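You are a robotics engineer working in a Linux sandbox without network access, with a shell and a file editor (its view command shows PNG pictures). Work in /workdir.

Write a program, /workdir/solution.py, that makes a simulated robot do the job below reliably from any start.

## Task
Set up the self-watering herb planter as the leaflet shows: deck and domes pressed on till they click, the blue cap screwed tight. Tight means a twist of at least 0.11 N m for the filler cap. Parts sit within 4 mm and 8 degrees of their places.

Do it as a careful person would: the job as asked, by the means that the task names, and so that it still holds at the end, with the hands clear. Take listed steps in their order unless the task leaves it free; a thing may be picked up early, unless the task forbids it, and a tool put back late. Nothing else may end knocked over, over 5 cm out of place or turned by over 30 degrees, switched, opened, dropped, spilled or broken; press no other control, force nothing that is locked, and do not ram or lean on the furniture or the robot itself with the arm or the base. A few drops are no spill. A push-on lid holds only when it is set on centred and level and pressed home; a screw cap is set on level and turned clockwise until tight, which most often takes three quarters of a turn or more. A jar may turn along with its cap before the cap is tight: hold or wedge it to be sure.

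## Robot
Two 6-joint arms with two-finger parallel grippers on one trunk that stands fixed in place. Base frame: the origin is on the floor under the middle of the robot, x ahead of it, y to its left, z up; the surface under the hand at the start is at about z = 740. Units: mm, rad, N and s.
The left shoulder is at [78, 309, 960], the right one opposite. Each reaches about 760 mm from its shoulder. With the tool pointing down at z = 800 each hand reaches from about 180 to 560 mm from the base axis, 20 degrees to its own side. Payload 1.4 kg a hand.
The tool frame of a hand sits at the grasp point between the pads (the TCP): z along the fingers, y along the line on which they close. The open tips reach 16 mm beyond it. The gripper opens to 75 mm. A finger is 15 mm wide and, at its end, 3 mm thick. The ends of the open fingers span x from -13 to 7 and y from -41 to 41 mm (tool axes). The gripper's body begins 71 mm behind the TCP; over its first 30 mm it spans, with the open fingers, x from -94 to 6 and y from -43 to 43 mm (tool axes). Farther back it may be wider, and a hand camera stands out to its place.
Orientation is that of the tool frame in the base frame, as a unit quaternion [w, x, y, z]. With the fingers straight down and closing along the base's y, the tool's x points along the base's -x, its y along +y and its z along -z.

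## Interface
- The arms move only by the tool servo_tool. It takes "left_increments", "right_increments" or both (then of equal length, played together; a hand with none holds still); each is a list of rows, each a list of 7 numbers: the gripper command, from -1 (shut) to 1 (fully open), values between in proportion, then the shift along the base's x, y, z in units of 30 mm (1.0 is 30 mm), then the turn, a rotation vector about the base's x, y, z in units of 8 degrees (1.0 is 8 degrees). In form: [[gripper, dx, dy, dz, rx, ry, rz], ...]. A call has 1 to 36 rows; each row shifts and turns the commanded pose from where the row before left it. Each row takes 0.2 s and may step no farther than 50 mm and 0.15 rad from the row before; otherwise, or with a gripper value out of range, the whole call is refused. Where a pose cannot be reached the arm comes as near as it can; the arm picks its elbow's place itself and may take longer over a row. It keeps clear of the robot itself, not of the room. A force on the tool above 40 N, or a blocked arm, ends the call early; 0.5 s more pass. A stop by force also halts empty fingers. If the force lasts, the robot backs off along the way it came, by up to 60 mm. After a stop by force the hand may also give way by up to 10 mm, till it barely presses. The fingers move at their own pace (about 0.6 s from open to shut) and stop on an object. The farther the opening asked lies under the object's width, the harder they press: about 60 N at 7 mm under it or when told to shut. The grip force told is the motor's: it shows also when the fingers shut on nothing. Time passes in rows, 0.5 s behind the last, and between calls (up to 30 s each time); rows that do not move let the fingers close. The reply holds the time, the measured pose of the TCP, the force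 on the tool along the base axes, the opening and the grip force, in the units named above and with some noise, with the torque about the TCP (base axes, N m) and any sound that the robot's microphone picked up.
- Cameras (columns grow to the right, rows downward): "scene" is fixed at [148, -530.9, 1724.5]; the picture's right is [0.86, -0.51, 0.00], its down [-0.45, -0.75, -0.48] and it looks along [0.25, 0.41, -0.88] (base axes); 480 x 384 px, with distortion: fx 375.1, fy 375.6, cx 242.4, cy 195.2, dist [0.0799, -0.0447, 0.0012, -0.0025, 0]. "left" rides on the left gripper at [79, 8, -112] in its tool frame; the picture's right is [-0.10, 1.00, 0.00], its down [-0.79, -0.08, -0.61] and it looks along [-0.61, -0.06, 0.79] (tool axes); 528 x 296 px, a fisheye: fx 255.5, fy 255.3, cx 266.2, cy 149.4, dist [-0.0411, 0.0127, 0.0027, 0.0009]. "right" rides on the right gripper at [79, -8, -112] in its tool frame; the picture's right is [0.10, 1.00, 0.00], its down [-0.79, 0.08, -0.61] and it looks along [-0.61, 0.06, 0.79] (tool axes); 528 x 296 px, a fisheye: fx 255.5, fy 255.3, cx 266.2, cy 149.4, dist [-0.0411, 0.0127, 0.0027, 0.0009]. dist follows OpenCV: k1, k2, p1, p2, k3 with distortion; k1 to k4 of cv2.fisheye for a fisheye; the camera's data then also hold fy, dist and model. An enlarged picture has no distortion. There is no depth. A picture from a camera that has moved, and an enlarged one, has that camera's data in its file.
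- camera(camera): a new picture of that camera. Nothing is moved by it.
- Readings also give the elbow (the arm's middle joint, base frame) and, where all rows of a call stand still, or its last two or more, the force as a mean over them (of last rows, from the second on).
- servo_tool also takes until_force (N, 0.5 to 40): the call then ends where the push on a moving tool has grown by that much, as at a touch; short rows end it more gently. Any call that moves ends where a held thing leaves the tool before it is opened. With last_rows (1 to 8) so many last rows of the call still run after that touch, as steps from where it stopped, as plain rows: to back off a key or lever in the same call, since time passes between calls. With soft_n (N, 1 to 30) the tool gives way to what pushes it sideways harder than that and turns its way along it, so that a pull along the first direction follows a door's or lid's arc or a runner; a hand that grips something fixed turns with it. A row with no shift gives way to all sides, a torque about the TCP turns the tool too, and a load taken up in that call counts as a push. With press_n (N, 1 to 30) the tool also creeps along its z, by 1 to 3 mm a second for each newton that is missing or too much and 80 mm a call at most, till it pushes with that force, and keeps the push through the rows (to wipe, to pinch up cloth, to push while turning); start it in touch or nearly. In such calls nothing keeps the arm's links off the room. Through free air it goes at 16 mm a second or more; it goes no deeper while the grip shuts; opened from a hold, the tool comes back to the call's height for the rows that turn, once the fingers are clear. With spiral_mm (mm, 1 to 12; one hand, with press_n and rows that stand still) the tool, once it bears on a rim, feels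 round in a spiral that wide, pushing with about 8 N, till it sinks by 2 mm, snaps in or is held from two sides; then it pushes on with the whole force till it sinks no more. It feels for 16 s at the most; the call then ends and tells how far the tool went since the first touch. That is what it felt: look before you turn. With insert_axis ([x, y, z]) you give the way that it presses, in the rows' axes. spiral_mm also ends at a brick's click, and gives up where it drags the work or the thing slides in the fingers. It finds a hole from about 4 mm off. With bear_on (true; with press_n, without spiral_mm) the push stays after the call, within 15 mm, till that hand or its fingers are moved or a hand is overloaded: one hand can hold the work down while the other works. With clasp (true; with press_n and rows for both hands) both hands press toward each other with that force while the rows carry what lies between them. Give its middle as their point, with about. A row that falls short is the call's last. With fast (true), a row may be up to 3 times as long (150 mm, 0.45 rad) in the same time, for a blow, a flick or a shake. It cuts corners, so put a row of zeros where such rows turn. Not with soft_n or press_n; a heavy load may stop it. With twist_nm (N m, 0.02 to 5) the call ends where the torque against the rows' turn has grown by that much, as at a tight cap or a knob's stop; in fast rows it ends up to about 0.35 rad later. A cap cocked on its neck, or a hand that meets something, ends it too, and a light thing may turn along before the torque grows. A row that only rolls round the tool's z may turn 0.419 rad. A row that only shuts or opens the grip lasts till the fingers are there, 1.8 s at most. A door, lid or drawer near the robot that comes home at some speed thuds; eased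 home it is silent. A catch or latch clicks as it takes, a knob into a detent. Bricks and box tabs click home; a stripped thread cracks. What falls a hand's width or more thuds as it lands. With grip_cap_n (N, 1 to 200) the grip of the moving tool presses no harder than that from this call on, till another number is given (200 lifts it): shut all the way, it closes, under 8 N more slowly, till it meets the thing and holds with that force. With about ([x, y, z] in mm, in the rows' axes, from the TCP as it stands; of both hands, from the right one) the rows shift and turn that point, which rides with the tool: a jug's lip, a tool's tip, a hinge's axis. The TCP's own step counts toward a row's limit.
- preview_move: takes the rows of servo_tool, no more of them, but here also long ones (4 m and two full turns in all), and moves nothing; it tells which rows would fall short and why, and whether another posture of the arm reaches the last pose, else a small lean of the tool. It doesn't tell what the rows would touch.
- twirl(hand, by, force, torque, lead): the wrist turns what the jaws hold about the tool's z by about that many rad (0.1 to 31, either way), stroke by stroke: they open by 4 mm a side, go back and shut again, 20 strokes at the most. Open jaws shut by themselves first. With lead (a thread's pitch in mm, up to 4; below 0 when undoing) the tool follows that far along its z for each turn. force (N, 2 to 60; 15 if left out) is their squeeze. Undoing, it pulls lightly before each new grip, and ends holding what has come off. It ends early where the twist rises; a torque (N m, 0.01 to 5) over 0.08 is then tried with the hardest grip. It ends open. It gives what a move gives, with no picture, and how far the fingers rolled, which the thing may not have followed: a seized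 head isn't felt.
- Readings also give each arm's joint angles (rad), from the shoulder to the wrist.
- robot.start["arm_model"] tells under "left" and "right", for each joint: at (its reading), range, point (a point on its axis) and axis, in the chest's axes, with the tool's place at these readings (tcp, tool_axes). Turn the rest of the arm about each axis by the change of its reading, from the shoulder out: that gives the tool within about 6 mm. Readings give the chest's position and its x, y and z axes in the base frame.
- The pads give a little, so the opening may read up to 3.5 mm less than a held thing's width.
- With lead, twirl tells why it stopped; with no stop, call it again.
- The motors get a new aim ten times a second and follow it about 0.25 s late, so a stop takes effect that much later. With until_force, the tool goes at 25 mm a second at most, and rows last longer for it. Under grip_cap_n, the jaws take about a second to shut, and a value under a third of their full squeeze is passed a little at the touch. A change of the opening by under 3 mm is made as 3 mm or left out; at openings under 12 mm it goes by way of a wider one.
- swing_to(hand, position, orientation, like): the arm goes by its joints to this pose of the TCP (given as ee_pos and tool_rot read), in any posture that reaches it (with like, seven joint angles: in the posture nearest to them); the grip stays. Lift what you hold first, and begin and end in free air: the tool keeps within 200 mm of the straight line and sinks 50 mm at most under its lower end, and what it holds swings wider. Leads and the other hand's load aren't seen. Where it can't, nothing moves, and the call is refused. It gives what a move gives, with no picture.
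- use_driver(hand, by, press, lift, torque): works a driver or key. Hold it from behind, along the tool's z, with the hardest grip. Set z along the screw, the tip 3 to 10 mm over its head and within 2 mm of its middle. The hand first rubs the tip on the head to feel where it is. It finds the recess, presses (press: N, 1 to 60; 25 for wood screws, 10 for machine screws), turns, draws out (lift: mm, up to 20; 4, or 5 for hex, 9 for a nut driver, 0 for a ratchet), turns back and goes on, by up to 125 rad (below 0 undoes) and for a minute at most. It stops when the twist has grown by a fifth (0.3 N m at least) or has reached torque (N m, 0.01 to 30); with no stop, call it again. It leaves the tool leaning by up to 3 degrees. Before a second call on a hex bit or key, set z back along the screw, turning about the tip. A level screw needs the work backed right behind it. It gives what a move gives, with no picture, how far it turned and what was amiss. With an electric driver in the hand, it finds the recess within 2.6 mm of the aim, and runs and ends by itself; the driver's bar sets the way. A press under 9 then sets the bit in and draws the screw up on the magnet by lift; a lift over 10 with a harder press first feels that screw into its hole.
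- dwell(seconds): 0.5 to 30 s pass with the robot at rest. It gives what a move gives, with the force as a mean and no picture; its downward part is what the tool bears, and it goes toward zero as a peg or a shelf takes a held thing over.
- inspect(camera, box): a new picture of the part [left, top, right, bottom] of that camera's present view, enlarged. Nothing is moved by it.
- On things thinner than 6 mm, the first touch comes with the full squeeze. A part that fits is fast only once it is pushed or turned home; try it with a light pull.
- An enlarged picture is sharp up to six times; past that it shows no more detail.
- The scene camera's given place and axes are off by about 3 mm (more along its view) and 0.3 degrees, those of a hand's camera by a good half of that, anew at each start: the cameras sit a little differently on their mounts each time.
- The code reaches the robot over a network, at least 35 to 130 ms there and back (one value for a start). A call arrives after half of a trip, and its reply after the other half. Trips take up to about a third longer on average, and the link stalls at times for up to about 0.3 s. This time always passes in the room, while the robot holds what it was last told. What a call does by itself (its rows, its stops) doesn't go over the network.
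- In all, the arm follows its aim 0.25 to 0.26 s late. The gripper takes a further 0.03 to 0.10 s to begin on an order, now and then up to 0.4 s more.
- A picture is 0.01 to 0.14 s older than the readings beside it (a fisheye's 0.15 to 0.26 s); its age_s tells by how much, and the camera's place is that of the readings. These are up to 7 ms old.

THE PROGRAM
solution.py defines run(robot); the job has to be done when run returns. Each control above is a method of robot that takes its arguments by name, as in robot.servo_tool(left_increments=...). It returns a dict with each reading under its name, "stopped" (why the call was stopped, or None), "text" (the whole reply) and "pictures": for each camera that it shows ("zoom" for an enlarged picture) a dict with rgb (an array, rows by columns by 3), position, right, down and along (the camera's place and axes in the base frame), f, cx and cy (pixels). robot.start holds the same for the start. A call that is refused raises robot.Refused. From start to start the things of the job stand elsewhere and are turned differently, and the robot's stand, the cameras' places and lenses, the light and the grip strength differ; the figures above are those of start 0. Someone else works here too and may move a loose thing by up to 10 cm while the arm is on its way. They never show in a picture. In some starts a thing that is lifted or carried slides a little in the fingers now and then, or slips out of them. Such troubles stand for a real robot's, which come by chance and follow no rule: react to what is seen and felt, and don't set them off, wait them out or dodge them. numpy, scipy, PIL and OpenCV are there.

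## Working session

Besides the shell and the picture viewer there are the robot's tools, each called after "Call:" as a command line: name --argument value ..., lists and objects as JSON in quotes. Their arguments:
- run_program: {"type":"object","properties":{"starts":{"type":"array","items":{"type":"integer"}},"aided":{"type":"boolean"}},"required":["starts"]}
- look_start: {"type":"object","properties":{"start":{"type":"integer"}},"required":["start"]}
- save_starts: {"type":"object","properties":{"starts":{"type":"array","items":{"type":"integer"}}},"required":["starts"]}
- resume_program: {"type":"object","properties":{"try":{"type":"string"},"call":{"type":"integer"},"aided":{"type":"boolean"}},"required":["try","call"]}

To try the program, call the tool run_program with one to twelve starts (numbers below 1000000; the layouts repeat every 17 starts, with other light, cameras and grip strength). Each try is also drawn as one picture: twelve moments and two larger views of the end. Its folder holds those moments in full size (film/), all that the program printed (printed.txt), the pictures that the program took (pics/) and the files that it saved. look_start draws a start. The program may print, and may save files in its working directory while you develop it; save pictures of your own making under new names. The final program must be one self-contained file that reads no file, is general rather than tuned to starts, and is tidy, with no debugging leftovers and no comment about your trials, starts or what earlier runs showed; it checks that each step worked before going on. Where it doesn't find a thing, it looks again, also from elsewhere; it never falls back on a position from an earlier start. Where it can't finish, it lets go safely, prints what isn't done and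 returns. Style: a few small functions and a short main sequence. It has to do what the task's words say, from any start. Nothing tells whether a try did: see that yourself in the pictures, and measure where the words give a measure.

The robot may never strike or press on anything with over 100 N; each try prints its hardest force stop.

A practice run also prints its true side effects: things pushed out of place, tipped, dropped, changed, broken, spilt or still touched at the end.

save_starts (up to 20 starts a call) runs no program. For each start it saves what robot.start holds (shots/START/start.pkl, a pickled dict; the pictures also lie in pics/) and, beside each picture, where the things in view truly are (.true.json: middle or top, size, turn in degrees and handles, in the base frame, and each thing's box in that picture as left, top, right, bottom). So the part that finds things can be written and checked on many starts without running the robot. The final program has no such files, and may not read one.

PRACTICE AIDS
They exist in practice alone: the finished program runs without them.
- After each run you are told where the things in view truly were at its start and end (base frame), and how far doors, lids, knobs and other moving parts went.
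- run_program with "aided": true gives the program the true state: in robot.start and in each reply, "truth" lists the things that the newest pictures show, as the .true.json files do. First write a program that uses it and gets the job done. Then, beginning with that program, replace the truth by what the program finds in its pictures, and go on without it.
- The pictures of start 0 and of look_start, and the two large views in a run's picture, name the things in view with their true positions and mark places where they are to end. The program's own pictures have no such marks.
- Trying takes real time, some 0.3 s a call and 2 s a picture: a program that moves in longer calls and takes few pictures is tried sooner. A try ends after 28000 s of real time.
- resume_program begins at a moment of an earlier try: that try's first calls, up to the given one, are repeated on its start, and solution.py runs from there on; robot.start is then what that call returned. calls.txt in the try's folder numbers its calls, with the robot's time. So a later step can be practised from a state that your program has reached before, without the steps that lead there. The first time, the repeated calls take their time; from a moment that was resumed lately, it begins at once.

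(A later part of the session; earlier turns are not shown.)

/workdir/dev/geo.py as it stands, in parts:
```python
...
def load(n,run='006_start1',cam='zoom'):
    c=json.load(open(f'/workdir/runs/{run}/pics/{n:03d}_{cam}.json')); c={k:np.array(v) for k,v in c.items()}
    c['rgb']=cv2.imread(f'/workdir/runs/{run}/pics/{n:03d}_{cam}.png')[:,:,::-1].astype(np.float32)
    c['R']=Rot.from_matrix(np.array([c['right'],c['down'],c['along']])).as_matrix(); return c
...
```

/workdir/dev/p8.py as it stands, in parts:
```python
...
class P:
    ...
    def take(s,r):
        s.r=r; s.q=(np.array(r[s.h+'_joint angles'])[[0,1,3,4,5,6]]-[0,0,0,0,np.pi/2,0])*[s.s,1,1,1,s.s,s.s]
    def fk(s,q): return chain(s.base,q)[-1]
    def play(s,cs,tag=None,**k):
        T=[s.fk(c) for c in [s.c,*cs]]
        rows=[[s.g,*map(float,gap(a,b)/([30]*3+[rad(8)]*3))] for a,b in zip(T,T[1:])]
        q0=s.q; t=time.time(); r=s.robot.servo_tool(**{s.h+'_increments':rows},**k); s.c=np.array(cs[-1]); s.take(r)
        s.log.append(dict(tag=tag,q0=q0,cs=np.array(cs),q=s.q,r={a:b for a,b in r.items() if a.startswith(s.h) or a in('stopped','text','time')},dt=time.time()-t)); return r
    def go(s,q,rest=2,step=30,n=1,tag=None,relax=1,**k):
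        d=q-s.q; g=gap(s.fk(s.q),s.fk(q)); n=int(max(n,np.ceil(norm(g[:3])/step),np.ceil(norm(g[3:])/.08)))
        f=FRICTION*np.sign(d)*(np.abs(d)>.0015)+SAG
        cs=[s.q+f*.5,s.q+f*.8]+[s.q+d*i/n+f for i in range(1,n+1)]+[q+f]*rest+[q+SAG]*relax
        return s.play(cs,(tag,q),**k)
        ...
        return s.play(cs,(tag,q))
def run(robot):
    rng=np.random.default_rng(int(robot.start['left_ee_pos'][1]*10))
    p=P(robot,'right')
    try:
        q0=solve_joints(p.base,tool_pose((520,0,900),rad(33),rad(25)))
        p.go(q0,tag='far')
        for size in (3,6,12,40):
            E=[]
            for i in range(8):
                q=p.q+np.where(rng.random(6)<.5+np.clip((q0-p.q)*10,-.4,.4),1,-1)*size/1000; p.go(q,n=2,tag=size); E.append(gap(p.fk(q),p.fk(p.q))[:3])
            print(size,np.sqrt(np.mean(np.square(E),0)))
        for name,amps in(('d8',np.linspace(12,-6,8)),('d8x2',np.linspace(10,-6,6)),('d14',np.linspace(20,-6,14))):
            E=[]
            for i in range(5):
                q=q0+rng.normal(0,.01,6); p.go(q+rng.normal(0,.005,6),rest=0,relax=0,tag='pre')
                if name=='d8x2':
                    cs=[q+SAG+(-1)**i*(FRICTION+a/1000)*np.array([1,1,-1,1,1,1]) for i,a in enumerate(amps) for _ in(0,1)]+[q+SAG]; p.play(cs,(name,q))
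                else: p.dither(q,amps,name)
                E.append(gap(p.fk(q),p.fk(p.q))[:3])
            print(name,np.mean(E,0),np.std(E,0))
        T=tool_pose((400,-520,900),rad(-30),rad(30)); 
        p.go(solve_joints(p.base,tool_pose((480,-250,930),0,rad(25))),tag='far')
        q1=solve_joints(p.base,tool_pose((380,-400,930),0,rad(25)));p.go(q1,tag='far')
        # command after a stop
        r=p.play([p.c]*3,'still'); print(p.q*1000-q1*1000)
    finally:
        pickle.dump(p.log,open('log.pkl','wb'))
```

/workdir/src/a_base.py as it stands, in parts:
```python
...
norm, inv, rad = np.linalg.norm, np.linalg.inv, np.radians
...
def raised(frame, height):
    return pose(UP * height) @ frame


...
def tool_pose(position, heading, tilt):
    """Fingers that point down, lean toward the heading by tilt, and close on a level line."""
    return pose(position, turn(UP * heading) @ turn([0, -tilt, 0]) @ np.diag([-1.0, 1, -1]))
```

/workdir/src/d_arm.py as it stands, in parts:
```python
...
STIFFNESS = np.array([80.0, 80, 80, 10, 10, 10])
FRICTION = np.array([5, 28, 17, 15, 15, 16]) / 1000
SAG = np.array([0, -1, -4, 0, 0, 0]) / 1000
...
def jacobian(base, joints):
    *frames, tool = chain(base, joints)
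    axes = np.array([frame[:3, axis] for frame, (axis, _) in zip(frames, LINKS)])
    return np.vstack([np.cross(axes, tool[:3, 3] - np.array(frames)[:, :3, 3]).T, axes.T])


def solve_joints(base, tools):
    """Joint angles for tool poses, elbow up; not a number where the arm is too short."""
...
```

```bash
cd /workdir; cat > /tmp/t.py <<'E'
import pickle,numpy as np
L=pickle.load(open(f'runs/008_start20/log.pkl','rb'))
for l in L[:60:4]:
    t=l['r']['text'].split('\n'); print(*[x.split(':')[1] for x in t if x.startswith(('left_ee','left_ft','left_mom','left_joint'))])
print(L[-1]['r']['text'])
E
python /tmp/t.py
```

```text
 [282.4, 437.6, 967.9]  [1.0, 0.1, -0.1]  [0.02, -0.04, -0.01]  [-0.471, 0.12, 0.0, 1.749, 1.286, 1.587, -0.457]
 [282.4, 437.6, 967.9]  [0.5, 0.4, -0.2]  [-0.03, 0.03, -0.01]  [-0.471, 0.12, 0.0, 1.749, 1.286, 1.587, -0.457]
 [282.4, 437.5, 967.9]  [-0.6, 0.1, 0.9]  [0.03, 0.02, -0.01]  [-0.469, 0.12, 0.0, 1.749, 1.286, 1.587, -0.457]
 [282.4, 437.5, 967.9]  [-0.4, 0.6, 0.1]  [-0.01, 0.0, -0.02]  [-0.469, 0.12, 0.0, 1.749, 1.286, 1.587, -0.457]
 [282.4, 437.6, 967.9]  [-0.3, -0.6, 0.8]  [-0.01, 0.01, 0.02]  [-0.469, 0.12, 0.0, 1.749, 1.286, 1.587, -0.457]
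 [282.4, 437.5, 967.9]  [-0.2, 1.1, -0.2]  [-0.03, 0.0, -0.03]  [-0.469, 0.12, 0.0, 1.749, 1.286, 1.587, -0.457]
 [282.4, 437.5, 967.9]  [0.5, 1.1, -0.2]  [-0.01, 0.0, -0.01]  [-0.469, 0.12, 0.0, 1.749, 1.286, 1.587, -0.457]
 [282.4, 437.5, 967.9]  [-0.4, 0.3, 0.4]  [0.02, 0.01, 0.01]  [-0.469, 0.12, 0.0, 1.749, 1.286, 1.587, -0.457]
 [282.4, 437.5, 967.9]  [-0.2, -0.9, 0.1]  [0.01, -0.02, 0.0]  [-0.469, 0.12, 0.0, 1.749, 1.286, 1.587, -0.457]
 [282.4, 437.5, 967.9]  [0.3, -0.5, -0.1]  [0.03, 0.02, 0.0]  [-0.469, 0.12, 0.0, 1.749, 1.286, 1.587, -0.457]
 [282.4, 437.5, 967.9]  [0.3, 1.1, 0.1]  [0.01, 0.0, 0.02]  [-0.469, 0.12, 0.0, 1.749, 1.286, 1.587, -0.457]
 [282.4, 437.5, 967.9]  [1.0, 0.1, 0.0]  [-0.02, 0.0, 0.0]  [-0.469, 0.12, 0.0, 1.749, 1.286, 1.587, -0.457]
 [282.4, 437.5, 967.9]  [-0.3, -1.0, 0.3]  [0.01, -0.01, 0.02]  [-0.469, 0.12, 0.0, 1.749, 1.286, 1.587, -0.457]
 [282.4, 437.5, 967.9]  [0.6, 0.4, 0.1]  [0.01, 0.03, 0.01]  [-0.469, 0.12, 0.0, 1.749, 1.286, 1.587, -0.457]
 [282.4, 437.5, 967.8]  [0.6, 0.0, 0.5]  [-0.02, -0.02, -0.06]  [-0.469, 0.12, 0.0, 1.749, 1.286, 1.587, -0.457]
time: 138.9
left_ee_pos: [282.4, 437.5, 967.8]
left_tool_rot: [-0.01, -0.007, 1.0, 0.003]
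left_ft_force: [0.6, 0.2, 0.5]
left_mean force: [0.13, 0.25, 0.18]
left_moment: [-0.06, -0.02, -0.03]
left_opening: 75.0
left_gripper_force: 0.0
left_joint angles: [-0.469, 0.12, 0.0, 1.749, 1.286, 1.587, -0.457]
left_elbow: [106.2, 322.9, 1221.9]
right_ee_pos: [378.5, -399.7, 930.3]
right_tool_rot: [0.217, 0.001, 0.976, -0.003]
right_ft_force: [-0.8, 0.1, 0.1]
right_mean force: [-1.63, 0.41, -0.31]
right_moment: [-0.01, -0.02, -0.02]
right_opening: 75.0
right_gripper_force: 0.0
right_joint angles: [-0.33, 0.033, 0.0, 2.004, 0.688, 1.438, -0.3]
right_elbow: [86.9, -309.1, 1224.0]
right joints allow a turn about the tool's z of: [2.443, -1.745]
chest position: [0.1, 0.1, 960.0]
chest axes: [[1.0, 0.0, 0.0], [0.0, 1.0, 0.0], [0.0, 0.0, 1.0]]
```

```bash
cd /workdir; python - <<'E'
s=open('dev/p8.py').read()
open('dev/pbase.py','w').write(s[:s.index('def run(robot)')]+'''
    def swing(s,q,tag=None):
        T=s.fk(q); x,y,z,w=Rotation.from_matrix(T[:3,:3]).as_quat(); q0=s.q; t=time.time()
        r=s.robot.swing_to(hand=s.h,position=T[:3,3].tolist(),orientation=[w,x,y,z]); s.c=q.copy(); s.take(r)
        s.log.append(dict(tag=tag,q0=q0,cs=np.array([q]),q=s.q,r={a:b for a,b in r.items() if a.startswith(s.h) or a in('stopped','text','time')},dt=time.time()-t)); return r
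''')
open('dev/p9.py','w').write('''
def run(robot):
    p=P(robot,'right')
    try:
        print({k:v for k,v in robot.preview_move(right_increments=[[1,0,0,0,0,0,0]]).items()})
        print({k:v for k,v in robot.preview_move(right_increments=[[1,20,0,0,0,0,0]]).items()})
        near=robot.start['left_ee_pos'][1]>430
        q0=solve_joints(p.base,tool_pose((520,0,900),rad(33),rad(25 if near else 40)))
        p.go(q0,tag='far'); p.swing(q0,'swing')
        for j in (2,1,3):
            for d in [10,20,25,30,35,40,45,50,30,10,0,-10,-20,-25,-30,-35,-40,-45,-50,-20,10,25,0]:
                p.play([q0+np.eye(6)[j]*d/1000]*3,(j,d))
        p.swing(q0,'swing')
        p.play([q0]*3,'still')
        for d in [10,20,30,35,40,45,50,0,-20,-30,-35,-40,-45,0]:
            p.swing(q0+np.eye(6)[2]*d/1000,('sw',d))
    finally:
        pickle.dump(p.log,open('log.pkl','wb'))
''')
E
cat src/a_base.py src/d_arm.py dev/pbase.py dev/p9.py > solution.py; python -c "
import solution,pickle
for s in range(17): print(s,pickle.load(open(f'shots/{s}/start.pkl','rb'))['left_ee_pos'],end='; ')"
```

```text
0 [277.3, 438.8, 966.7]; 1 [280.8, 430.7, 968.5]; 2 [245.0, 481.3, 1014.9]; 3 [314.3, 103.1, 971.9]; 4 [274.4, 445.0, 968.8]; 5 [281.5, 433.5, 987.4]; 6 [272.4, 447.1, 996.6]; 7 [279.4, 434.7, 1006.3]; 8 [301.5, 394.4, 968.0]; 9 [296.7, 407.2, 967.2]; 10 [269.4, 449.5, 966.5]; 11 [271.1, 453.3, 1005.7]; 12 [271.5, 452.0, 966.0]; 13 [282.7, 435.5, 967.6]; 14 [305.0, 386.0, 968.6]; 15 [293.1, 410.0, 965.4]; 16 [300.6, 404.4, 969.3]; 
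```

Call:
run_program --starts '[0,1]'

```text
start 0: the program ran to its end; ended at 99 s after 89 calls; force stops 0; side effects: none; picture: runs/009_start0/film.png
truly, at the start (base frame, mm): planter trough middle [543.0, 39.0, 772.0], turned -106.0 degrees; clay wick middle [308.0, -324.0, 760.0], turned 63.0 degrees; plant cup middle [409.0, 415.0, 761.0], turned 84.0 degrees; peat pellet middle [530.0, 359.0, 763.0], turned 117.0 degrees; basil marker middle [543.0, -365.0, 770.0], turned -90.0 degrees; clay wick middle [472.0, -254.0, 760.0], turned -119.0 degrees; plant cup middle [357.0, 317.0, 761.0], turned -156.0 degrees; peat pellet middle [639.0, 270.0, 763.0], turned -61.0 degrees; thyme marker middle [544.0, -225.0, 770.0], turned -90.0 degrees; clay wick middle [662.0, -257.0, 760.0], turned -66.0 degrees; plant cup middle [477.0, 551.0, 761.0], turned 159.0 degrees; peat pellet middle [549.0, 273.0, 763.0], turned -149.0 degrees; mint marker middle [543.0, -295.0, 770.0], turned -90.0 degrees; level float middle [593.0, -240.0, 781.0], turned -116.0 degrees; planter deck middle [348.0, 63.0, 757.0], turned -92.0 degrees; seed dome middle [394.0, 535.0, 762.0], turned 18.0 degrees
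truly, at the end (base frame, mm): planter trough middle [543.0, 39.0, 772.0], turned -106.0 degrees; clay wick middle [308.0, -324.0, 760.0], turned 63.0 degrees; plant cup middle [409.0, 415.0, 761.0], turned 84.0 degrees; peat pellet middle [530.0, 359.0, 763.0], turned 117.0 degrees; basil marker middle [543.0, -365.0, 770.0], turned -90.0 degrees; clay wick middle [472.0, -254.0, 760.0], turned -119.0 degrees; plant cup middle [357.0, 317.0, 761.0], turned -156.0 degrees; peat pellet middle [639.0, 270.0, 763.0], turned -61.0 degrees; thyme marker middle [544.0, -225.0, 770.0], turned -90.0 degrees; clay wick middle [662.0, -257.0, 760.0], turned -66.0 degrees; plant cup middle [477.0, 551.0, 761.0], turned 159.0 degrees; peat pellet middle [549.0, 273.0, 763.0], turned -149.0 degrees; mint marker middle [543.0, -295.0, 770.0], turned -90.0 degrees; level float middle [593.0, -240.0, 781.0], turned -116.0 degrees; planter deck middle [348.0, 63.0, 757.0], turned -92.0 degrees; seed dome middle [394.0, 535.0, 762.0], turned 18.0 degrees
{'stopped': None, 'text': 'every row is in reach', 'every row is in reach': '', 'pictures': {}}
{'stopped': None, 'text': 'right hand would fall short: row 1 (row 1: joint 4 at its end (1 is at the shoulder); short by 530.0 mm and 0.0 rad; no clear posture reaches the last pose from here)', 'right hand would fall short': 'row 1 (row 1: joint 4 at its end (1 is at the shoulder); short by 530.0 mm and 0.0 rad; no clear posture reaches the last pose from here)', 'pictures': {}}

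start 1: the program ran to its end; ended at 102 s after 89 calls; force stops 0; side effects: none; picture: runs/009_start1/film.png
truly, at the start (base frame, mm): planter trough middle [530.0, 33.0, 772.0], turned -93.0 degrees; clay wick middle [516.0, -196.0, 760.0], turned -121.0 degrees; plant cup middle [619.0, 278.0, 761.0], turned 77.0 degrees; peat pellet middle [341.0, 355.0, 763.0], turned -180.0 degrees; basil marker middle [580.0, -336.0, 770.0], turned -89.0 degrees; clay wick middle [439.0, -386.0, 760.0], turned 3.0 degrees; plant cup middle [421.0, 418.0, 761.0], turned 26.0 degrees; peat pellet middle [573.0, 365.0, 763.0], turned -106.0 degrees; thyme marker middle [577.0, -196.0, 770.0], turned -89.0 degrees; clay wick middle [766.0, -260.0, 760.0], turned 152.0 degrees; plant cup middle [395.0, 496.0, 761.0], turned -178.0 degrees; peat pellet middle [305.0, 407.0, 763.0], turned 85.0 degrees; mint marker middle [579.0, -266.0, 770.0], turned -89.0 degrees; level float middle [521.0, -238.0, 781.0], turned -77.0 degrees; planter deck middle [358.0, 45.0, 757.0], turned -93.0 degrees; seed dome middle [448.0, 312.0, 762.0], turned 58.0 degrees
truly, at the end (base frame, mm): planter trough middle [530.0, 33.0, 772.0], turned -93.0 degrees; clay wick middle [516.0, -196.0, 760.0], turned -121.0 degrees; plant cup middle [619.0, 278.0, 761.0], turned 77.0 degrees; peat pellet middle [341.0, 355.0, 763.0], turned -180.0 degrees; basil marker middle [580.0, -336.0, 770.0], turned -89.0 degrees; clay wick middle [439.0, -386.0, 760.0], turned 3.0 degrees; plant cup middle [421.0, 418.0, 761.0], turned 26.0 degrees; peat pellet middle [573.0, 365.0, 763.0], turned -106.0 degrees; thyme marker middle [577.0, -196.0, 770.0], turned -89.0 degrees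; clay wick middle [766.0, -260.0, 760.0], turned 152.0 degrees; plant cup middle [395.0, 496.0, 761.0], turned -178.0 degrees; peat pellet middle [305.0, 407.0, 763.0], turned 85.0 degrees; mint marker middle [579.0, -266.0, 770.0], turned -89.0 degrees; level float middle [521.0, -238.0, 781.0], turned -77.0 degrees; planter deck middle [358.0, 45.0, 757.0], turned -93.0 degrees; seed dome middle [448.0, 312.0, 762.0], turned 58.0 degrees
{'stopped': None, 'text': 'every row is in reach', 'every row is in reach': '', 'pictures': {}}
{'stopped': None, 'text': 'right hand would fall short: row 1 (row 1: joint 4 at its end (1 is at the shoulder); short by 426.0 mm and 0.0 rad; no clear posture reaches the last pose from here)', 'right hand would fall short': 'row 1 (row 1: joint 4 at its end (1 is at the shoulder); short by 426.0 mm and 0.0 rad; no clear posture reaches the last pose from here)', 'pictures': {}}
```

```bash
cd /workdir; cat > /tmp/t.py <<'E'
import pickle,numpy as np
for f in 'a_base d_arm'.split(): exec(open(f'src/{f}.py').read())
np.set_printoptions(precision=0,suppress=True,linewidth=200)
L=pickle.load(open(f'runs/009_start0/log.pkl','rb'))
q0=L[1]['cs'][0]; base=np.array([60,-300,960.]); J=jacobian(base,q0); print(q0*1000)
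t0=0
for l in L[:48]+L[71:]:
    r=l['r']; F=np.array(r.get('right_mean force',r['right_ft_force'])); 
    pred=-np.linalg.pinv(J[:3].T/1000)@(STIFFNESS*(l['cs'][-1]-l['q']))
    print(l['tag'] if l['tag'][0]!='far' else '',((l['q']-q0)*1000)[1:4],'F %.1f %.1f'%(F[:2]@[np.cos(q0[0]),np.sin(q0[0])],F[2]),'pred %.1f %.1f'%(pred[:2]@[np.cos(q0[0]),np.sin(q0[0])],pred[2]),'%.1f'%(r['time']-t0)); t0=r['time']
E
python /tmp/t.py
```

```text
[578. 961. 750. 994.   1.   2.]
 [ 11. -15.   4.] F 1.9 0.3 pred 2.7 -1.4 5.8
swing [ 13. -13.   6.] F 9.3 2.4 pred 3.0 -1.5 0.7
(2, 10) [13. 11.  3.] F 7.4 1.3 pred 1.2 -1.9 1.2
(2, 20) [13. 11.  3.] F 3.1 0.6 pred 2.5 -1.6 1.1
(2, 25) [13. 20.  4.] F 8.2 1.4 pred 2.0 -1.7 1.2
(2, 30) [13. 25.  3.] F -0.9 -0.8 pred 2.0 -1.7 1.1
(2, 35) [13. 27.  3.] F 7.6 1.5 pred 2.4 -1.6 1.2
(2, 40) [13. 28.  3.] F 6.8 1.0 pred 2.9 -1.5 1.1
(2, 45) [13. 37.  3.] F 2.5 -0.2 pred 2.4 -1.6 1.2
(2, 50) [13. 48.  3.] F 8.1 1.5 pred 1.6 -1.8 1.1
(2, 30) [13. 46.  1.] F -4.6 -2.4 pred -0.8 -2.3 1.2
(2, 10) [11. -3.  4.] F -1.0 -1.0 pred 2.8 -1.2 1.2
(2, 0) [11. -1.  4.] F 0.7 -0.3 pred 1.2 -1.5 1.1
(2, -10) [ 9. -1.  4.] F 0.4 -0.6 pred -0.3 -1.5 1.2
(2, -20) [ 9. -1.  4.] F -3.2 -2.1 pred -1.7 -1.8 1.1
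(2, -25) [  9. -12.   4.] F -4.4 -2.2 pred -0.9 -1.6 1.2
(2, -30) [  9. -13.   4.] F 3.3 0.1 pred -1.4 -1.7 1.1
(2, -35) [  9. -20.   3.] F -2.3 -1.6 pred -1.1 -1.7 1.2
(2, -40) [  8. -20.   3.] F -2.9 -1.8 pred -1.9 -1.7 1.1
(2, -45) [  8. -40.   1.] F -0.1 -0.5 pred 0.2 -1.3 1.2
(2, -50) [  8. -40.  -1.] F -5.3 -2.3 pred -0.4 -1.4 1.1
(2, -20) [  9. -19.  -1.] F 2.3 0.0 pred 0.9 -1.3 1.2
(2, 10) [11. 21. -3.] F 5.5 0.6 pred -0.2 -1.9 1.2
(2, 25) [11. 21. -3.] F 1.6 -0.3 pred 1.8 -1.5 1.1
(2, 0) [ 9. 20. -3.] F -2.4 -2.1 pred -1.6 -1.8 1.2
(1, 10) [9. 0. 3.] F -6.6 -2.3 pred -0.2 0.2 1.1
(1, 20) [9. 0. 4.] F -4.8 -0.8 pred -1.3 1.6 1.2
(1, 25) [11. -1.  4.] F 2.3 2.0 pred -1.5 2.0 1.1
(1, 30) [11. -1.  4.] F -3.1 0.5 pred -2.0 2.8 1.2
(1, 35) [11.  7. -1.] F -0.3 1.0 pred -3.5 3.2 1.1
(1, 40) [20.  0. -1.] F -9.6 -1.3 pred -2.1 2.8 1.2
(1, 45) [29. -5.  3.] F -10.9 -1.7 pred -1.1 2.4 1.1
(1, 50) [30. -6.  4.] F -4.6 0.1 pred -1.5 3.0 1.2
(1, 30) [29. -6.  8.] F -7.5 -1.8 pred 0.5 0.3 1.1
(1, 10) [29. -8. 10.] F 1.4 -0.8 pred 2.8 -2.4 1.2
(1, 0) [27. -8. 10.] F 1.8 -0.8 pred 3.7 -3.6 1.2
(1, -10) [ 27. -19.  15.] F 4.7 -0.8 pred 6.1 -4.7 1.1
(1, -20) [ 25. -17.  15.] F 7.2 -0.2 pred 6.7 -5.9 1.1
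(1, -25) [ 4. -3.  6.] F 12.6 1.2 pred 3.4 -4.0 1.2
(1, -30) [ 4. -1.  4.] F 2.0 -1.4 pred 3.7 -4.8 1.2
(1, -35) [ 2. -3.  6.] F 7.8 -0.1 pred 4.2 -5.2 1.1
(1, -40) [  1. -10.   8.] F -1.1 -2.9 pred 5.5 -5.5 1.2
(1, -45) [  1. -12.  10.] F 3.2 -2.0 pred 6.3 -6.2 1.1
(1, -50) [-20.  -6.   8.] F 10.3 0.7 pred 3.8 -4.1 1.2
(1, -20) [-19.  -5.   6.] F 4.9 1.4 pred 0.6 0.0 1.1
(1, 10) [-19.  -3.   6.] F -7.1 -0.7 pred -2.9 4.2 1.2
(1, 25) [-10.  -3.   6.] F -3.0 1.4 pred -3.6 5.1 1.1
(1, 0) [-5. -5.  6.] F -6.7 -1.6 pred -0.0 0.9 1.2
swing [-5. 14. 13.] F -6.5 -2.3 pred -2.8 0.4 27.3
still [-3. 13. 13.] F -6.3 -1.6 pred -2.5 0.2 1.1
('sw', 10) [-3. 13. 11.] F -4.4 -1.7 pred -1.1 0.4 0.8
('sw', 20) [-3. 13.  8.] F 2.5 1.4 pred 0.4 0.7 0.8
('sw', 30) [-3. 20.  6.] F 2.8 0.6 pred 0.8 0.7 0.7
('sw', 35) [-3. 41.  1.] F 3.6 1.8 pred -1.1 0.3 0.8
('sw', 40) [-1. 37.  1.] F 4.6 1.2 pred 0.3 0.2 0.7
('sw', 45) [-1. 37.  1.] F 4.7 1.0 pred 0.9 0.3 0.8
('sw', 50) [-1. 53. -1.] F 2.8 1.2 pred -0.5 0.0 0.8
('sw', 0) [-3. 27. -1.] F -8.2 -1.2 pred -3.9 -0.3 0.8
('sw', -20) [-5.  2. -1.] F -6.8 -2.4 pred -3.5 0.1 0.7
('sw', -30) [ -5. -26.   1.] F -4.8 -2.0 pred -1.1 0.6 0.8
('sw', -35) [ -5. -26.   1.] F -5.1 -1.2 pred -1.8 0.5 0.7
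('sw', -40) [ -5. -26.   1.] F -2.6 -1.1 pred -2.4 0.3 0.8
('sw', -45) [ -6. -40.  -1.] F -9.5 -2.0 pred -1.3 0.7 0.7
('sw', 0) [ -3. -15.   3.] F 4.4 2.0 pred 1.6 0.8 0.8
```

```bash
cd /workdir; cat > /tmp/t.py <<'E'
import pickle,numpy as np
for f in 'a_base d_arm'.split(): exec(open(f'src/{f}.py').read())
np.set_printoptions(precision=0,suppress=True,linewidth=200)
L=pickle.load(open(f'runs/009_start1/log.pkl','rb'))
q0=L[1]['cs'][0]; base=np.array([60,-300,960.]); J=jacobian(base,q0)
u=[np.cos(q0[0]),np.sin(q0[0])]
for k in range(23):
  s=''
  for l in (L[2+k],L[25+k],L[48+k]):
    r=l['r']; F=np.array(r['right_mean force']); G=np.array(r['right_ft_force'])
    s+='%-9s %-17s F %5.1f %5.1f | '%(l['tag'],((l['q']-q0)*1000)[1:4],F[:2]@u,G[:2]@u)
  print(s)
E
python /tmp/t.py
```

```text
(2, 10)   [-20.  25. -17.]  F  -7.9  -7.0 | (1, 10)   [-10.   9.   3.]  F -11.5 -11.4 | (3, 10)   [-8. -1.  4.]     F  -2.7  -3.2 | 
(2, 20)   [-19.  21.  -1.]  F -10.8 -13.2 | (1, 20)   [-10.  11.   1.]  F  -7.2  -6.9 | (3, 20)   [-8. -3. 20.]     F  -8.4  -7.1 | 
(2, 25)   [-20.  25.  -3.]  F  -4.2  -3.4 | (1, 25)   [11.  2.  3.]     F  -6.4 -12.9 | (3, 25)   [-8. -1. 18.]     F  -2.5  -2.1 | 
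(2, 30)   [-20.  27.  -3.]  F  -0.8  -1.1 | (1, 30)   [9. 4. 1.]        F  -6.5  -7.0 | (3, 30)   [-10.   2.  18.]  F   4.5   2.1 | 
(2, 35)   [-13.  23.   1.]  F  -8.7  -7.1 | (1, 35)   [ 8. 11. -3.]     F   2.1   2.8 | (3, 35)   [-8. -1. 32.]     F  -5.9  -7.0 | 
(2, 40)   [-15.  27.  -1.]  F   1.0   2.1 | (1, 40)   [22.  2.  3.]     F -12.1 -13.0 | (3, 40)   [-10.   2.  31.]  F  -0.7   0.7 | 
(2, 45)   [-15.  28.  -1.]  F  -0.2  -0.8 | (1, 45)   [20.  4.  1.]     F  -6.9  -7.0 | (3, 45)   [-10.   6.  29.]  F   4.9   5.7 | 
(2, 50)   [-15.  30.  -1.]  F   0.9   1.0 | (1, 50)   [34.  0.  3.]     F -10.7 -11.3 | (3, 50)   [-6.  0. 46.]     F  -6.2  -8.0 | 
(2, 30)   [-13.  28.   1.]  F  -4.2  -5.2 | (1, 30)   [32.  0.  3.]     F  -6.3  -7.6 | (3, 30)   [-6. -6. 46.]     F  -8.0 -10.0 | 
(2, 10)   [-13.  28.   1.]  F  -4.7  -4.9 | (1, 10)   [30.  4.  1.]     F   1.1   1.4 | (3, 10)   [-8. -3. 32.]     F  -3.6  -4.3 | 
(2, 0)    [-15.  23.  -1.]  F  -4.2  -1.8 | (1, 0)    [30.  0.  3.]     F  -2.5  -1.9 | (3, 0)    [-6. -5. 20.]     F  -2.3  -3.9 | 
(2, -10)  [-12.   7.   3.]  F  -9.7  -9.9 | (1, -10)  [29.  0.  3.]     F   1.8   3.0 | (3, -10)  [ -5. -10.  20.]  F  -9.8 -11.4 | 
(2, -20)  [-12. -12.   3.]  F  -8.1  -6.2 | (1, -20)  [22.  0.  1.]     F   4.9   4.4 | (3, -20)  [-6. -6.  4.]     F  -4.9  -6.0 | 
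(2, -25)  [-10. -13.   3.]  F  -7.4  -8.0 | (1, -25)  [ 23. -10.   8.]  F  -0.9  -0.7 | (3, -25)  [-6. -8.  4.]     F  -7.1  -7.5 | 
(2, -30)  [-10. -22.   3.]  F  -8.9  -3.9 | (1, -30)  [ 4. -5.  4.]     F   9.9   9.1 | (3, -30)  [-10.   7. -29.]  F   3.5   5.7 | 
(2, -35)  [ -8. -24.   4.]  F  -9.5 -11.0 | (1, -35)  [  8. -10.   8.]  F  -1.1  -2.2 | (3, -35)  [ -8.   4. -27.]  F  -3.1  -4.4 | 
(2, -40)  [-10. -24.   3.]  F  -3.9  -2.0 | (1, -40)  [ 1. -6.  6.]     F   8.0   7.3 | (3, -40)  [ -8.   6. -31.]  F  -1.5  -0.1 | 
(2, -45)  [ -8. -27.   4.]  F  -8.9  -9.0 | (1, -45)  [-6. -5.  4.]     F   7.8   7.0 | (3, -45)  [ -6.   2. -29.]  F  -5.0  -6.2 | 
(2, -50)  [-10. -33.   3.]  F  -6.9  -3.9 | (1, -50)  [-13.  -5.   4.]  F   8.9   9.3 | (3, -50)  [ -5. -15. -27.]  F  -9.7  -8.2 | 
(2, -20)  [-12. -26.   1.]  F   3.5   5.1 | (1, -20)  [-12.   2.   3.]  F   7.5   8.0 | (3, -20)  [ -8. -10. -29.]  F   1.6   4.0 | 
(2, 10)   [-10. -26.   3.]  F   0.3   0.7 | (1, 10)   [-8. -3.  6.]     F  -4.0  -4.4 | (3, 10)   [-8. -8. -8.]     F   2.7   4.2 | 
(2, 25)   [-13.  20.  -1.]  F   3.4   4.4 | (1, 25)   [-10.   2.   3.]  F   0.5   1.4 | (3, 25)   [ -6. -10.  17.]  F  -1.7  -0.8 | 
(2, 0)    [-10.  13.   3.]  F  -8.3 -10.5 | (1, 0)    [-8. -1.  4.]     F  -4.4  -3.8 | (3, 0)    [ -5. -13.  18.]  F  -6.1  -8.2 | 
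```

```bash
cd /workdir; cat > dev/p10.py <<'E'
def run(robot):
    rng=np.random.default_rng(int(robot.start['left_ee_pos'][1]*10))
    p=P(robot,'right'); pos=lambda q:p.fk(q)[:3,3]
    try:
        for tilt in (42,33):
            q0=solve_joints(p.base,tool_pose((520,0,860),rad(33),rad(tilt))); print('bend',q0[2]-.24)
            p.go(q0,tag='far')
            for i in range(5):
                d=np.array([1,1,-1,1,1,1])*np.array([20,50,50,40,30,30])/1000
                p.go(q0-d+rng.normal(0,.004,6),rest=0,relax=0,tag='pre'); f=FRICTION*np.sign(d)+SAG; s=p.q
                p.play([s+f*.5,s+f]+[s+(q0-s)*u+f for u in(.2,.45,.68,.85,.95,1,1)]+[q0+SAG],('smooth',q0))
                for k in range(2):
                    q=p.q.copy(); d=np.r_[0,0,0,rng.choice([-10,-5,5,10],2),0]/1000; f=FRICTION*np.sign(d)+SAG
                    p.play([q+f*.7,q+d/2+f,q+d+f,q+d+f,q+d+SAG],('trim',q+d))
                q=p.q.copy(); d=np.r_[0,15,0,0,0,0]/1000; f=FRICTION*np.sign(d)+SAG
                p.play([q+f*.7,q+f,q+d/2+f,q+d+f,q+d+f,q+d+SAG],('j2',q+d))
        p.g=-1
        p.go(solve_joints(p.base,tool_pose((400,-200,900),0,rad(30))),tag='far')
        p.go(solve_joints(p.base,tool_pose((340,-300,800),0,rad(30))),tag='far')
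        qa=solve_joints(p.base,tool_pose((340,-300,730),0,rad(30)))
        def say(t):
            r=p.r; print(t,pos(p.q),'cmd-q',(p.c-p.q)*1000,'F',np.array(r.get('right_mean force',r['right_ft_force'])),r['right_moment'],r['stopped'])
        p.go(qa,n=12,rest=0,relax=0,tag='down',until_force=8); say('touch'); print(p.r['text'].split('\n')[0],p.r['text'].split('\n')[-1])
        p.play([p.c]*3,'still'); say('still')
        p.play([p.c]*3,'still'); say('still')
        qt=p.q.copy(); J=jacobian(p.base,qt)[:3]/1000; print('J',J[2]*1000)
        qu=solve_joints(p.base,raised(p.fk(qt),15)); p.swing(qu); say('up')
        p.go(qt,n=4,tag='down'); say('back')
        for F in (5,10,20,30,10,0):
            c=qt+SAG+J.T@[0,0,-F]/STIFFNESS; p.play(list(np.linspace(p.c,c,4)[1:])+[c]*3,('ff',F)); say('ff%d'%F)
        for dz in (5,10,20,0):
            c=solve_joints(p.base,raised(p.fk(qt),-dz)); p.play(list(np.linspace(p.c,c,4)[1:])+[c]*3,('dz',dz)); say('dz%d'%dz)
        p.swing(qu); p.go(qt,n=4,tag='down'); say('back')
        p.play([p.c]*8,'press',press_n=15,insert_axis=[0,0,-1]); say('press'); 
        p.play([p.c]*3,'still'); say('still')
        p.swing(qu); p.go(qt,n=4,tag='down'); say('back')
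        p.play([p.c]*4,'spiral',press_n=10,insert_axis=[0,0,-1],spiral_mm=5); say('spiral'); print([x for x in p.r['text'].split('\n') if not x.startswith(('left','right_','chest'))])
        p.play([p.c]*3,'still'); say('still')
        p.swing(qu)
    finally:
        pickle.dump(p.log,open('log.pkl','wb'))
E
cat src/a_base.py src/d_arm.py dev/pbase.py dev/p10.py > solution.py
```

```text
(no output)
```

Call:
run_program --starts '[1,18]'

```text
start 1: the program ran to its end; ended at 155 s after 78 calls; force stops 2, the hardest at 43 N; side effects: none; picture: runs/010_start1/film.png
truly, at the start (base frame, mm): planter trough middle [530.0, 33.0, 772.0], turned -93.0 degrees; clay wick middle [516.0, -196.0, 760.0], turned -121.0 degrees; plant cup middle [619.0, 278.0, 761.0], turned 77.0 degrees; peat pellet middle [341.0, 355.0, 763.0], turned -180.0 degrees; basil marker middle [580.0, -336.0, 770.0], turned -89.0 degrees; clay wick middle [439.0, -386.0, 760.0], turned 3.0 degrees; plant cup middle [421.0, 418.0, 761.0], turned 26.0 degrees; peat pellet middle [573.0, 365.0, 763.0], turned -106.0 degrees; thyme marker middle [577.0, -196.0, 770.0], turned -89.0 degrees; clay wick middle [766.0, -260.0, 760.0], turned 152.0 degrees; plant cup middle [395.0, 496.0, 761.0], turned -178.0 degrees; peat pellet middle [305.0, 407.0, 763.0], turned 85.0 degrees; mint marker middle [579.0, -266.0, 770.0], turned -89.0 degrees; level float middle [521.0, -238.0, 781.0], turned -77.0 degrees; planter deck middle [358.0, 45.0, 757.0], turned -93.0 degrees; seed dome middle [448.0, 312.0, 762.0], turned 58.0 degrees
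truly, at the end (base frame, mm): planter trough middle [530.0, 33.0, 772.0], turned -93.0 degrees; clay wick middle [516.0, -196.0, 760.0], turned -121.0 degrees; plant cup middle [619.0, 278.0, 761.0], turned 77.0 degrees; peat pellet middle [341.0, 355.0, 763.0], turned -180.0 degrees; basil marker middle [580.0, -336.0, 770.0], turned -89.0 degrees; clay wick middle [439.0, -386.0, 760.0], turned 3.0 degrees; plant cup middle [421.0, 418.0, 761.0], turned 26.0 degrees; peat pellet middle [573.0, 365.0, 763.0], turned -106.0 degrees; thyme marker middle [577.0, -196.0, 770.0], turned -89.0 degrees; clay wick middle [766.0, -260.0, 760.0], turned 152.0 degrees; plant cup middle [395.0, 496.0, 761.0], turned -178.0 degrees; peat pellet middle [305.0, 407.0, 763.0], turned 85.0 degrees; mint marker middle [579.0, -266.0, 770.0], turned -89.0 degrees; level float middle [521.0, -238.0, 781.0], turned -77.0 degrees; planter deck middle [358.0, 45.0, 757.0], turned -93.0 degrees; seed dome middle [448.0, 312.0, 762.0], turned 58.0 degrees
ill [ 340.  -301.4  753.1] cmd-q [  12.   152.2   30.3 -168.6   19.8   21. ] F [-1.5  0.2 -0.3] [-0.04, -0.03, -0.03] None
J [  -0.  -260.1 -185.1  -79.6   -0.5    0.1]
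up [ 339.2 -301.   764.4] cmd-q [ -2.  -15.2 -10.7  30.   -1.    0. ] F [-0.4  0.1 -2.9] [0.0, -0.04, 0.0] None
back [ 336.2 -300.4  752.8] cmd-q [ -4.   4.  -4. -21.  -1.   0.] F [-4.  -0.9  6.6] [-0.02, -0.1, 0.03] None
ff5 [ 335.5 -301.   752.6] cmd-q [-2.  20.3  7.6 15.8 -0.7 -0. ] F [-3.4  0.4  7.7] [0.02, -0.09, -0.05] None
ff10 [ 335.1 -301.5  752.4] cmd-q [ 0.  36.5 19.1 53.6 -0.5 -0.1] F [-1.2  0.8 11.3] [0.0, 0.03, 0.01] None
ff20 [ 335.1 -300.4  752.4] cmd-q [ -4.   69.   42.3 133.2   0.   -0.2] F [-2.4  0.5 13.1] [0.07, 0.01, 0.01] None
ff30 [ 335.1 -300.4  752.4] cmd-q [ -4.  101.5  65.4 212.8   0.5  -0.2] F [-2.  -0.1 12.9] [0.02, 0.04, 0.03] None
ff10 [ 335.8 -300.4  752.6] cmd-q [-4.  36.5 19.1 56.6 -0.5 -0.1] F [-18.   -0.7  34.6] [-0.06, 0.01, -0.01] stopped in row 5 (right hand): the force on the tool passed its limit at 43 N (the readings are from after the stop); the commanded pose is now the measured one
ff0 [ 362.8 -301.1  763.7] cmd-q [-2.  6. 10. 66. -1.  0.] F [-1.9 -0.3  0.1] [0.02, 0.07, -0.05] None
dz5 [ 367.3 -300.5  764. ] cmd-q [-4.  24.3 16.5 65.2 -1.   0. ] F [-2.7 -0.2  3.1] [0.02, 0.08, 0.0] None
dz10 [ 368.7 -300.2  760. ] cmd-q [-5.  27.  18.4 64.6 -1.   0. ] F [-2.  -0.2  3.3] [0.03, 0.04, 0.01] None
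dz20 [ 371.  -300.5  752. ] cmd-q [-4.  34.4 20.4 62.1 -1.   0. ] F [-0.9 -0.3  3.5] [0.01, 0.09, -0.03] None
dz0 [ 368.  -301.1  763.7] cmd-q [ -2.  -5.  14. 100.  -1.   0.] F [ 0.8 -0.1 -4. ] [0.0, -0.1, -0.03] None
back [ 337.2 -301.4  752.9] cmd-q [  0.   3.  -4. -16.   0.   0.] F [-2.3  0.8  1.6] [-0.04, -0.05, -0.02] None
press [ 338.1 -301.   753.2] cmd-q [ -2.   3.  -4. -12.  -1.   0.] F [-6.8  0.3 16.2] [-0.02, 0.02, -0.03] None
still [ 338.1 -301.   753.2] cmd-q [ -2.   3.  -4. -12.  -1.   0.] F [-2.9  0.3  6.9] [-0.02, 0.03, 0.05] None
back [ 338.8 -301.4  753.1] cmd-q [ 0.  1. -4. -7.  0.  0.] F [-0.1  0.2  0.3] [-0.01, -0.04, -0.04] None
spiral [ 338.2 -298.7  752.3] cmd-q [-42.  -1. -21.  26. -59. -19.] F [-5.5 -0.2 11.9] [0.05, -0.03, 0.12] None
['time: 153.4', "right joints allow a turn about the tool's z of: [2.094, -2.269]", 'the right tool went since the first touch: [-0.2, 0.7, 0.0]', 'stops so far: 2, the hardest at 43 N']
still [ 338.9 -298.1  752.6] cmd-q [-44.  -1. -19.  25. -59. -19.] F [-12.1  -4.   18.8] [0.03, -0.06, 0.16] None

start 18: the program ran to its end; ended at 155 s after 78 calls; force stops 1, the hardest at 44 N; side effects: none; picture: runs/010_start18/film.png
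truly, at the start (base frame, mm): planter trough middle [530.0, 33.0, 772.0], turned -93.0 degrees; clay wick middle [516.0, -196.0, 760.0], turned -121.0 degrees; plant cup middle [619.0, 278.0, 761.0], turned 77.0 degrees; peat pellet middle [341.0, 355.0, 763.0], turned -180.0 degrees; basil marker middle [580.0, -336.0, 770.0], turned -89.0 degrees; clay wick middle [439.0, -386.0, 760.0], turned 3.0 degrees; plant cup middle [421.0, 418.0, 761.0], turned 26.0 degrees; peat pellet middle [573.0, 365.0, 763.0], turned -106.0 degrees; thyme marker middle [577.0, -196.0, 770.0], turned -89.0 degrees; plant cup middle [395.0, 496.0, 761.0], turned -178.0 degrees; peat pellet middle [305.0, 407.0, 763.0], turned 85.0 degrees; mint marker middle [579.0, -266.0, 770.0], turned -89.0 degrees; level float middle [521.0, -238.0, 781.0], turned -77.0 degrees; planter deck middle [358.0, 45.0, 757.0], turned -93.0 degrees; seed dome middle [448.0, 312.0, 762.0], turned 58.0 degrees; seed dome middle [322.0, 286.0, 762.0], turned 81.0 degrees
truly, at the end (base frame, mm): planter trough middle [530.0, 33.0, 772.0], turned -93.0 degrees; clay wick middle [516.0, -196.0, 760.0], turned -121.0 degrees; plant cup middle [619.0, 278.0, 761.0], turned 77.0 degrees; peat pellet middle [341.0, 355.0, 763.0], turned -180.0 degrees; basil marker middle [580.0, -336.0, 770.0], turned -89.0 degrees; clay wick middle [439.0, -386.0, 760.0], turned 3.0 degrees; plant cup middle [421.0, 418.0, 761.0], turned 26.0 degrees; peat pellet middle [573.0, 365.0, 763.0], turned -106.0 degrees; thyme marker middle [577.0, -196.0, 770.0], turned -89.0 degrees; plant cup middle [395.0, 496.0, 761.0], turned -178.0 degrees; peat pellet middle [305.0, 407.0, 763.0], turned 85.0 degrees; mint marker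 middle [579.0, -266.0, 770.0], turned -89.0 degrees; level float middle [521.0, -238.0, 781.0], turned -77.0 degrees; planter deck middle [358.0, 45.0, 757.0], turned -93.0 degrees; seed dome middle [448.0, 312.0, 762.0], turned 58.0 degrees; seed dome middle [322.0, 286.0, 762.0], turned 81.0 degrees
ne
still [ 339.8 -298.6  753.1] cmd-q [  -8.   152.2   32.3 -173.6    1.8  -21. ] F [-1.1  1.5  1.5] [-0.03, -0.06, -0.06] None
J [   0.  -259.8 -184.8  -78.9   -0.5    0.2]
up [ 338.3 -298.6  763.8] cmd-q [  0.  -17.  -10.8  28.8   0.    0. ] F [ 0.2  1.  -2.5] [0.01, -0.04, 0.0] None
back [ 335.2 -298.7  752.9] cmd-q [  0.   6.  -4. -26.   0.   0.] F [-2.   1.7  5.7] [-0.04, -0.05, -0.02] None
ff5 [ 334.8 -298.7  752.8] cmd-q [ 0.  22.2  7.6 11.5  0.2 -0.1] F [-2.6  0.9  7.8] [-0.05, -0.1, -0.04] None
ff10 [ 334.3 -297.9  752.6] cmd-q [-4.  38.5 19.1 48.9 -1.5 -0.2] F [-1.4  0.3 11.8] [0.06, 0.02, 0.01] None
ff20 [ 334.3 -298.1  752.6] cmd-q [ -2.   71.   42.2 127.8   0.9  -0.4] F [-1.6  1.  12. ] [-0.01, -0.02, -0.01] None
ff30 [ 334.3 -298.1  752.6] cmd-q [ -2.  103.4  65.3 206.7   1.4  -0.5] F [-2.5  0.1 11.4] [-0.07, -0.03, 0.0] None
ff10 [ 336.9 -299.4  752.9] cmd-q [ 0.  35.5 19.1 62.9 -4.5 -2.2] F [-18.4   0.4  35.9] [0.0, -0.03, -0.01] stopped in row 5 (right hand): the force on the tool passed its limit at 44 N (the readings are from after the stop); the commanded pose is now the measured one
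ff0 [ 360.9 -298.7  762.5] cmd-q [-2.  4. 14. 52. -5. -2.] F [-1.2 -0.  -1.8] [-0.02, 0.07, 0.02] None
dz5 [ 368.9 -299.3  765.9] cmd-q [ 0.  30.2 20.5 60.3 -5.  -2. ] F [-2.1 -0.3  2.9] [-0.05, 0.06, -0.01] None
dz10 [ 369.9 -298.7  760.5] cmd-q [-2.  26.8 22.4 62.8 -5.  -2. ] F [-1.5 -0.2  3.1] [0.0, 0.07, 0.02] None
dz20 [ 369.8 -299.3  751.9] cmd-q [ 0.  37.1 24.5 46.4 -5.  -2. ] F [-2.5 -0.   7.8] [-0.02, 0.04, 0.02] None
dz0 [ 368.4 -299.3  762.9] cmd-q [  0. -10.  18.  99.  -5.  -2.] F [ 0.9  0.1 -3.8] [-0.05, -0.08, -0.03] None
back [ 338.3 -298.3  753.3] cmd-q [ 0.  3. -7. -4.  2.  0.] F [-2.8  0.4  4.5] [-0.06, -0.06, 0.0] None
press [ 338.3 -298.3  753.3] cmd-q [ 0.  3. -7. -4.  2.  0.] F [-7.3 -0.1 16.3] [-0.06, -0.03, -0.02] None
still [ 338.3 -298.3  753.3] cmd-q [ 0.  3. -7. -4.  2.  0.] F [-4.2  0.1  8. ] [-0.01, -0.07, -0.01] None
back [ 339.8 -299.5  753.3] cmd-q [  0.  -1.   3. -14.  -5.   0.] F [-0.7 -0.7  3.7] [0.03, -0.04, 0.02] None
spiral [ 339.9 -296.7  753.2] cmd-q [-39.  -4.  10. -25. -59. -18.] F [-5.7 -0.5 12. ] [-0.03, -0.05, 0.07] None
['time: 153.0', "right joints allow a turn about the tool's z of: [2.094, -2.269]", 'the right tool went since the first touch: [0.1, 0.7, 0.1]', 'stops so far: 1, the hardest at 44 N']
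still [ 339.6 -296.8  753.1] cmd-q [-39.  -4.  10. -26. -59. -18.] F [-9.6 -2.2 12.8] [0.0, -0.06, 0.06] None
```

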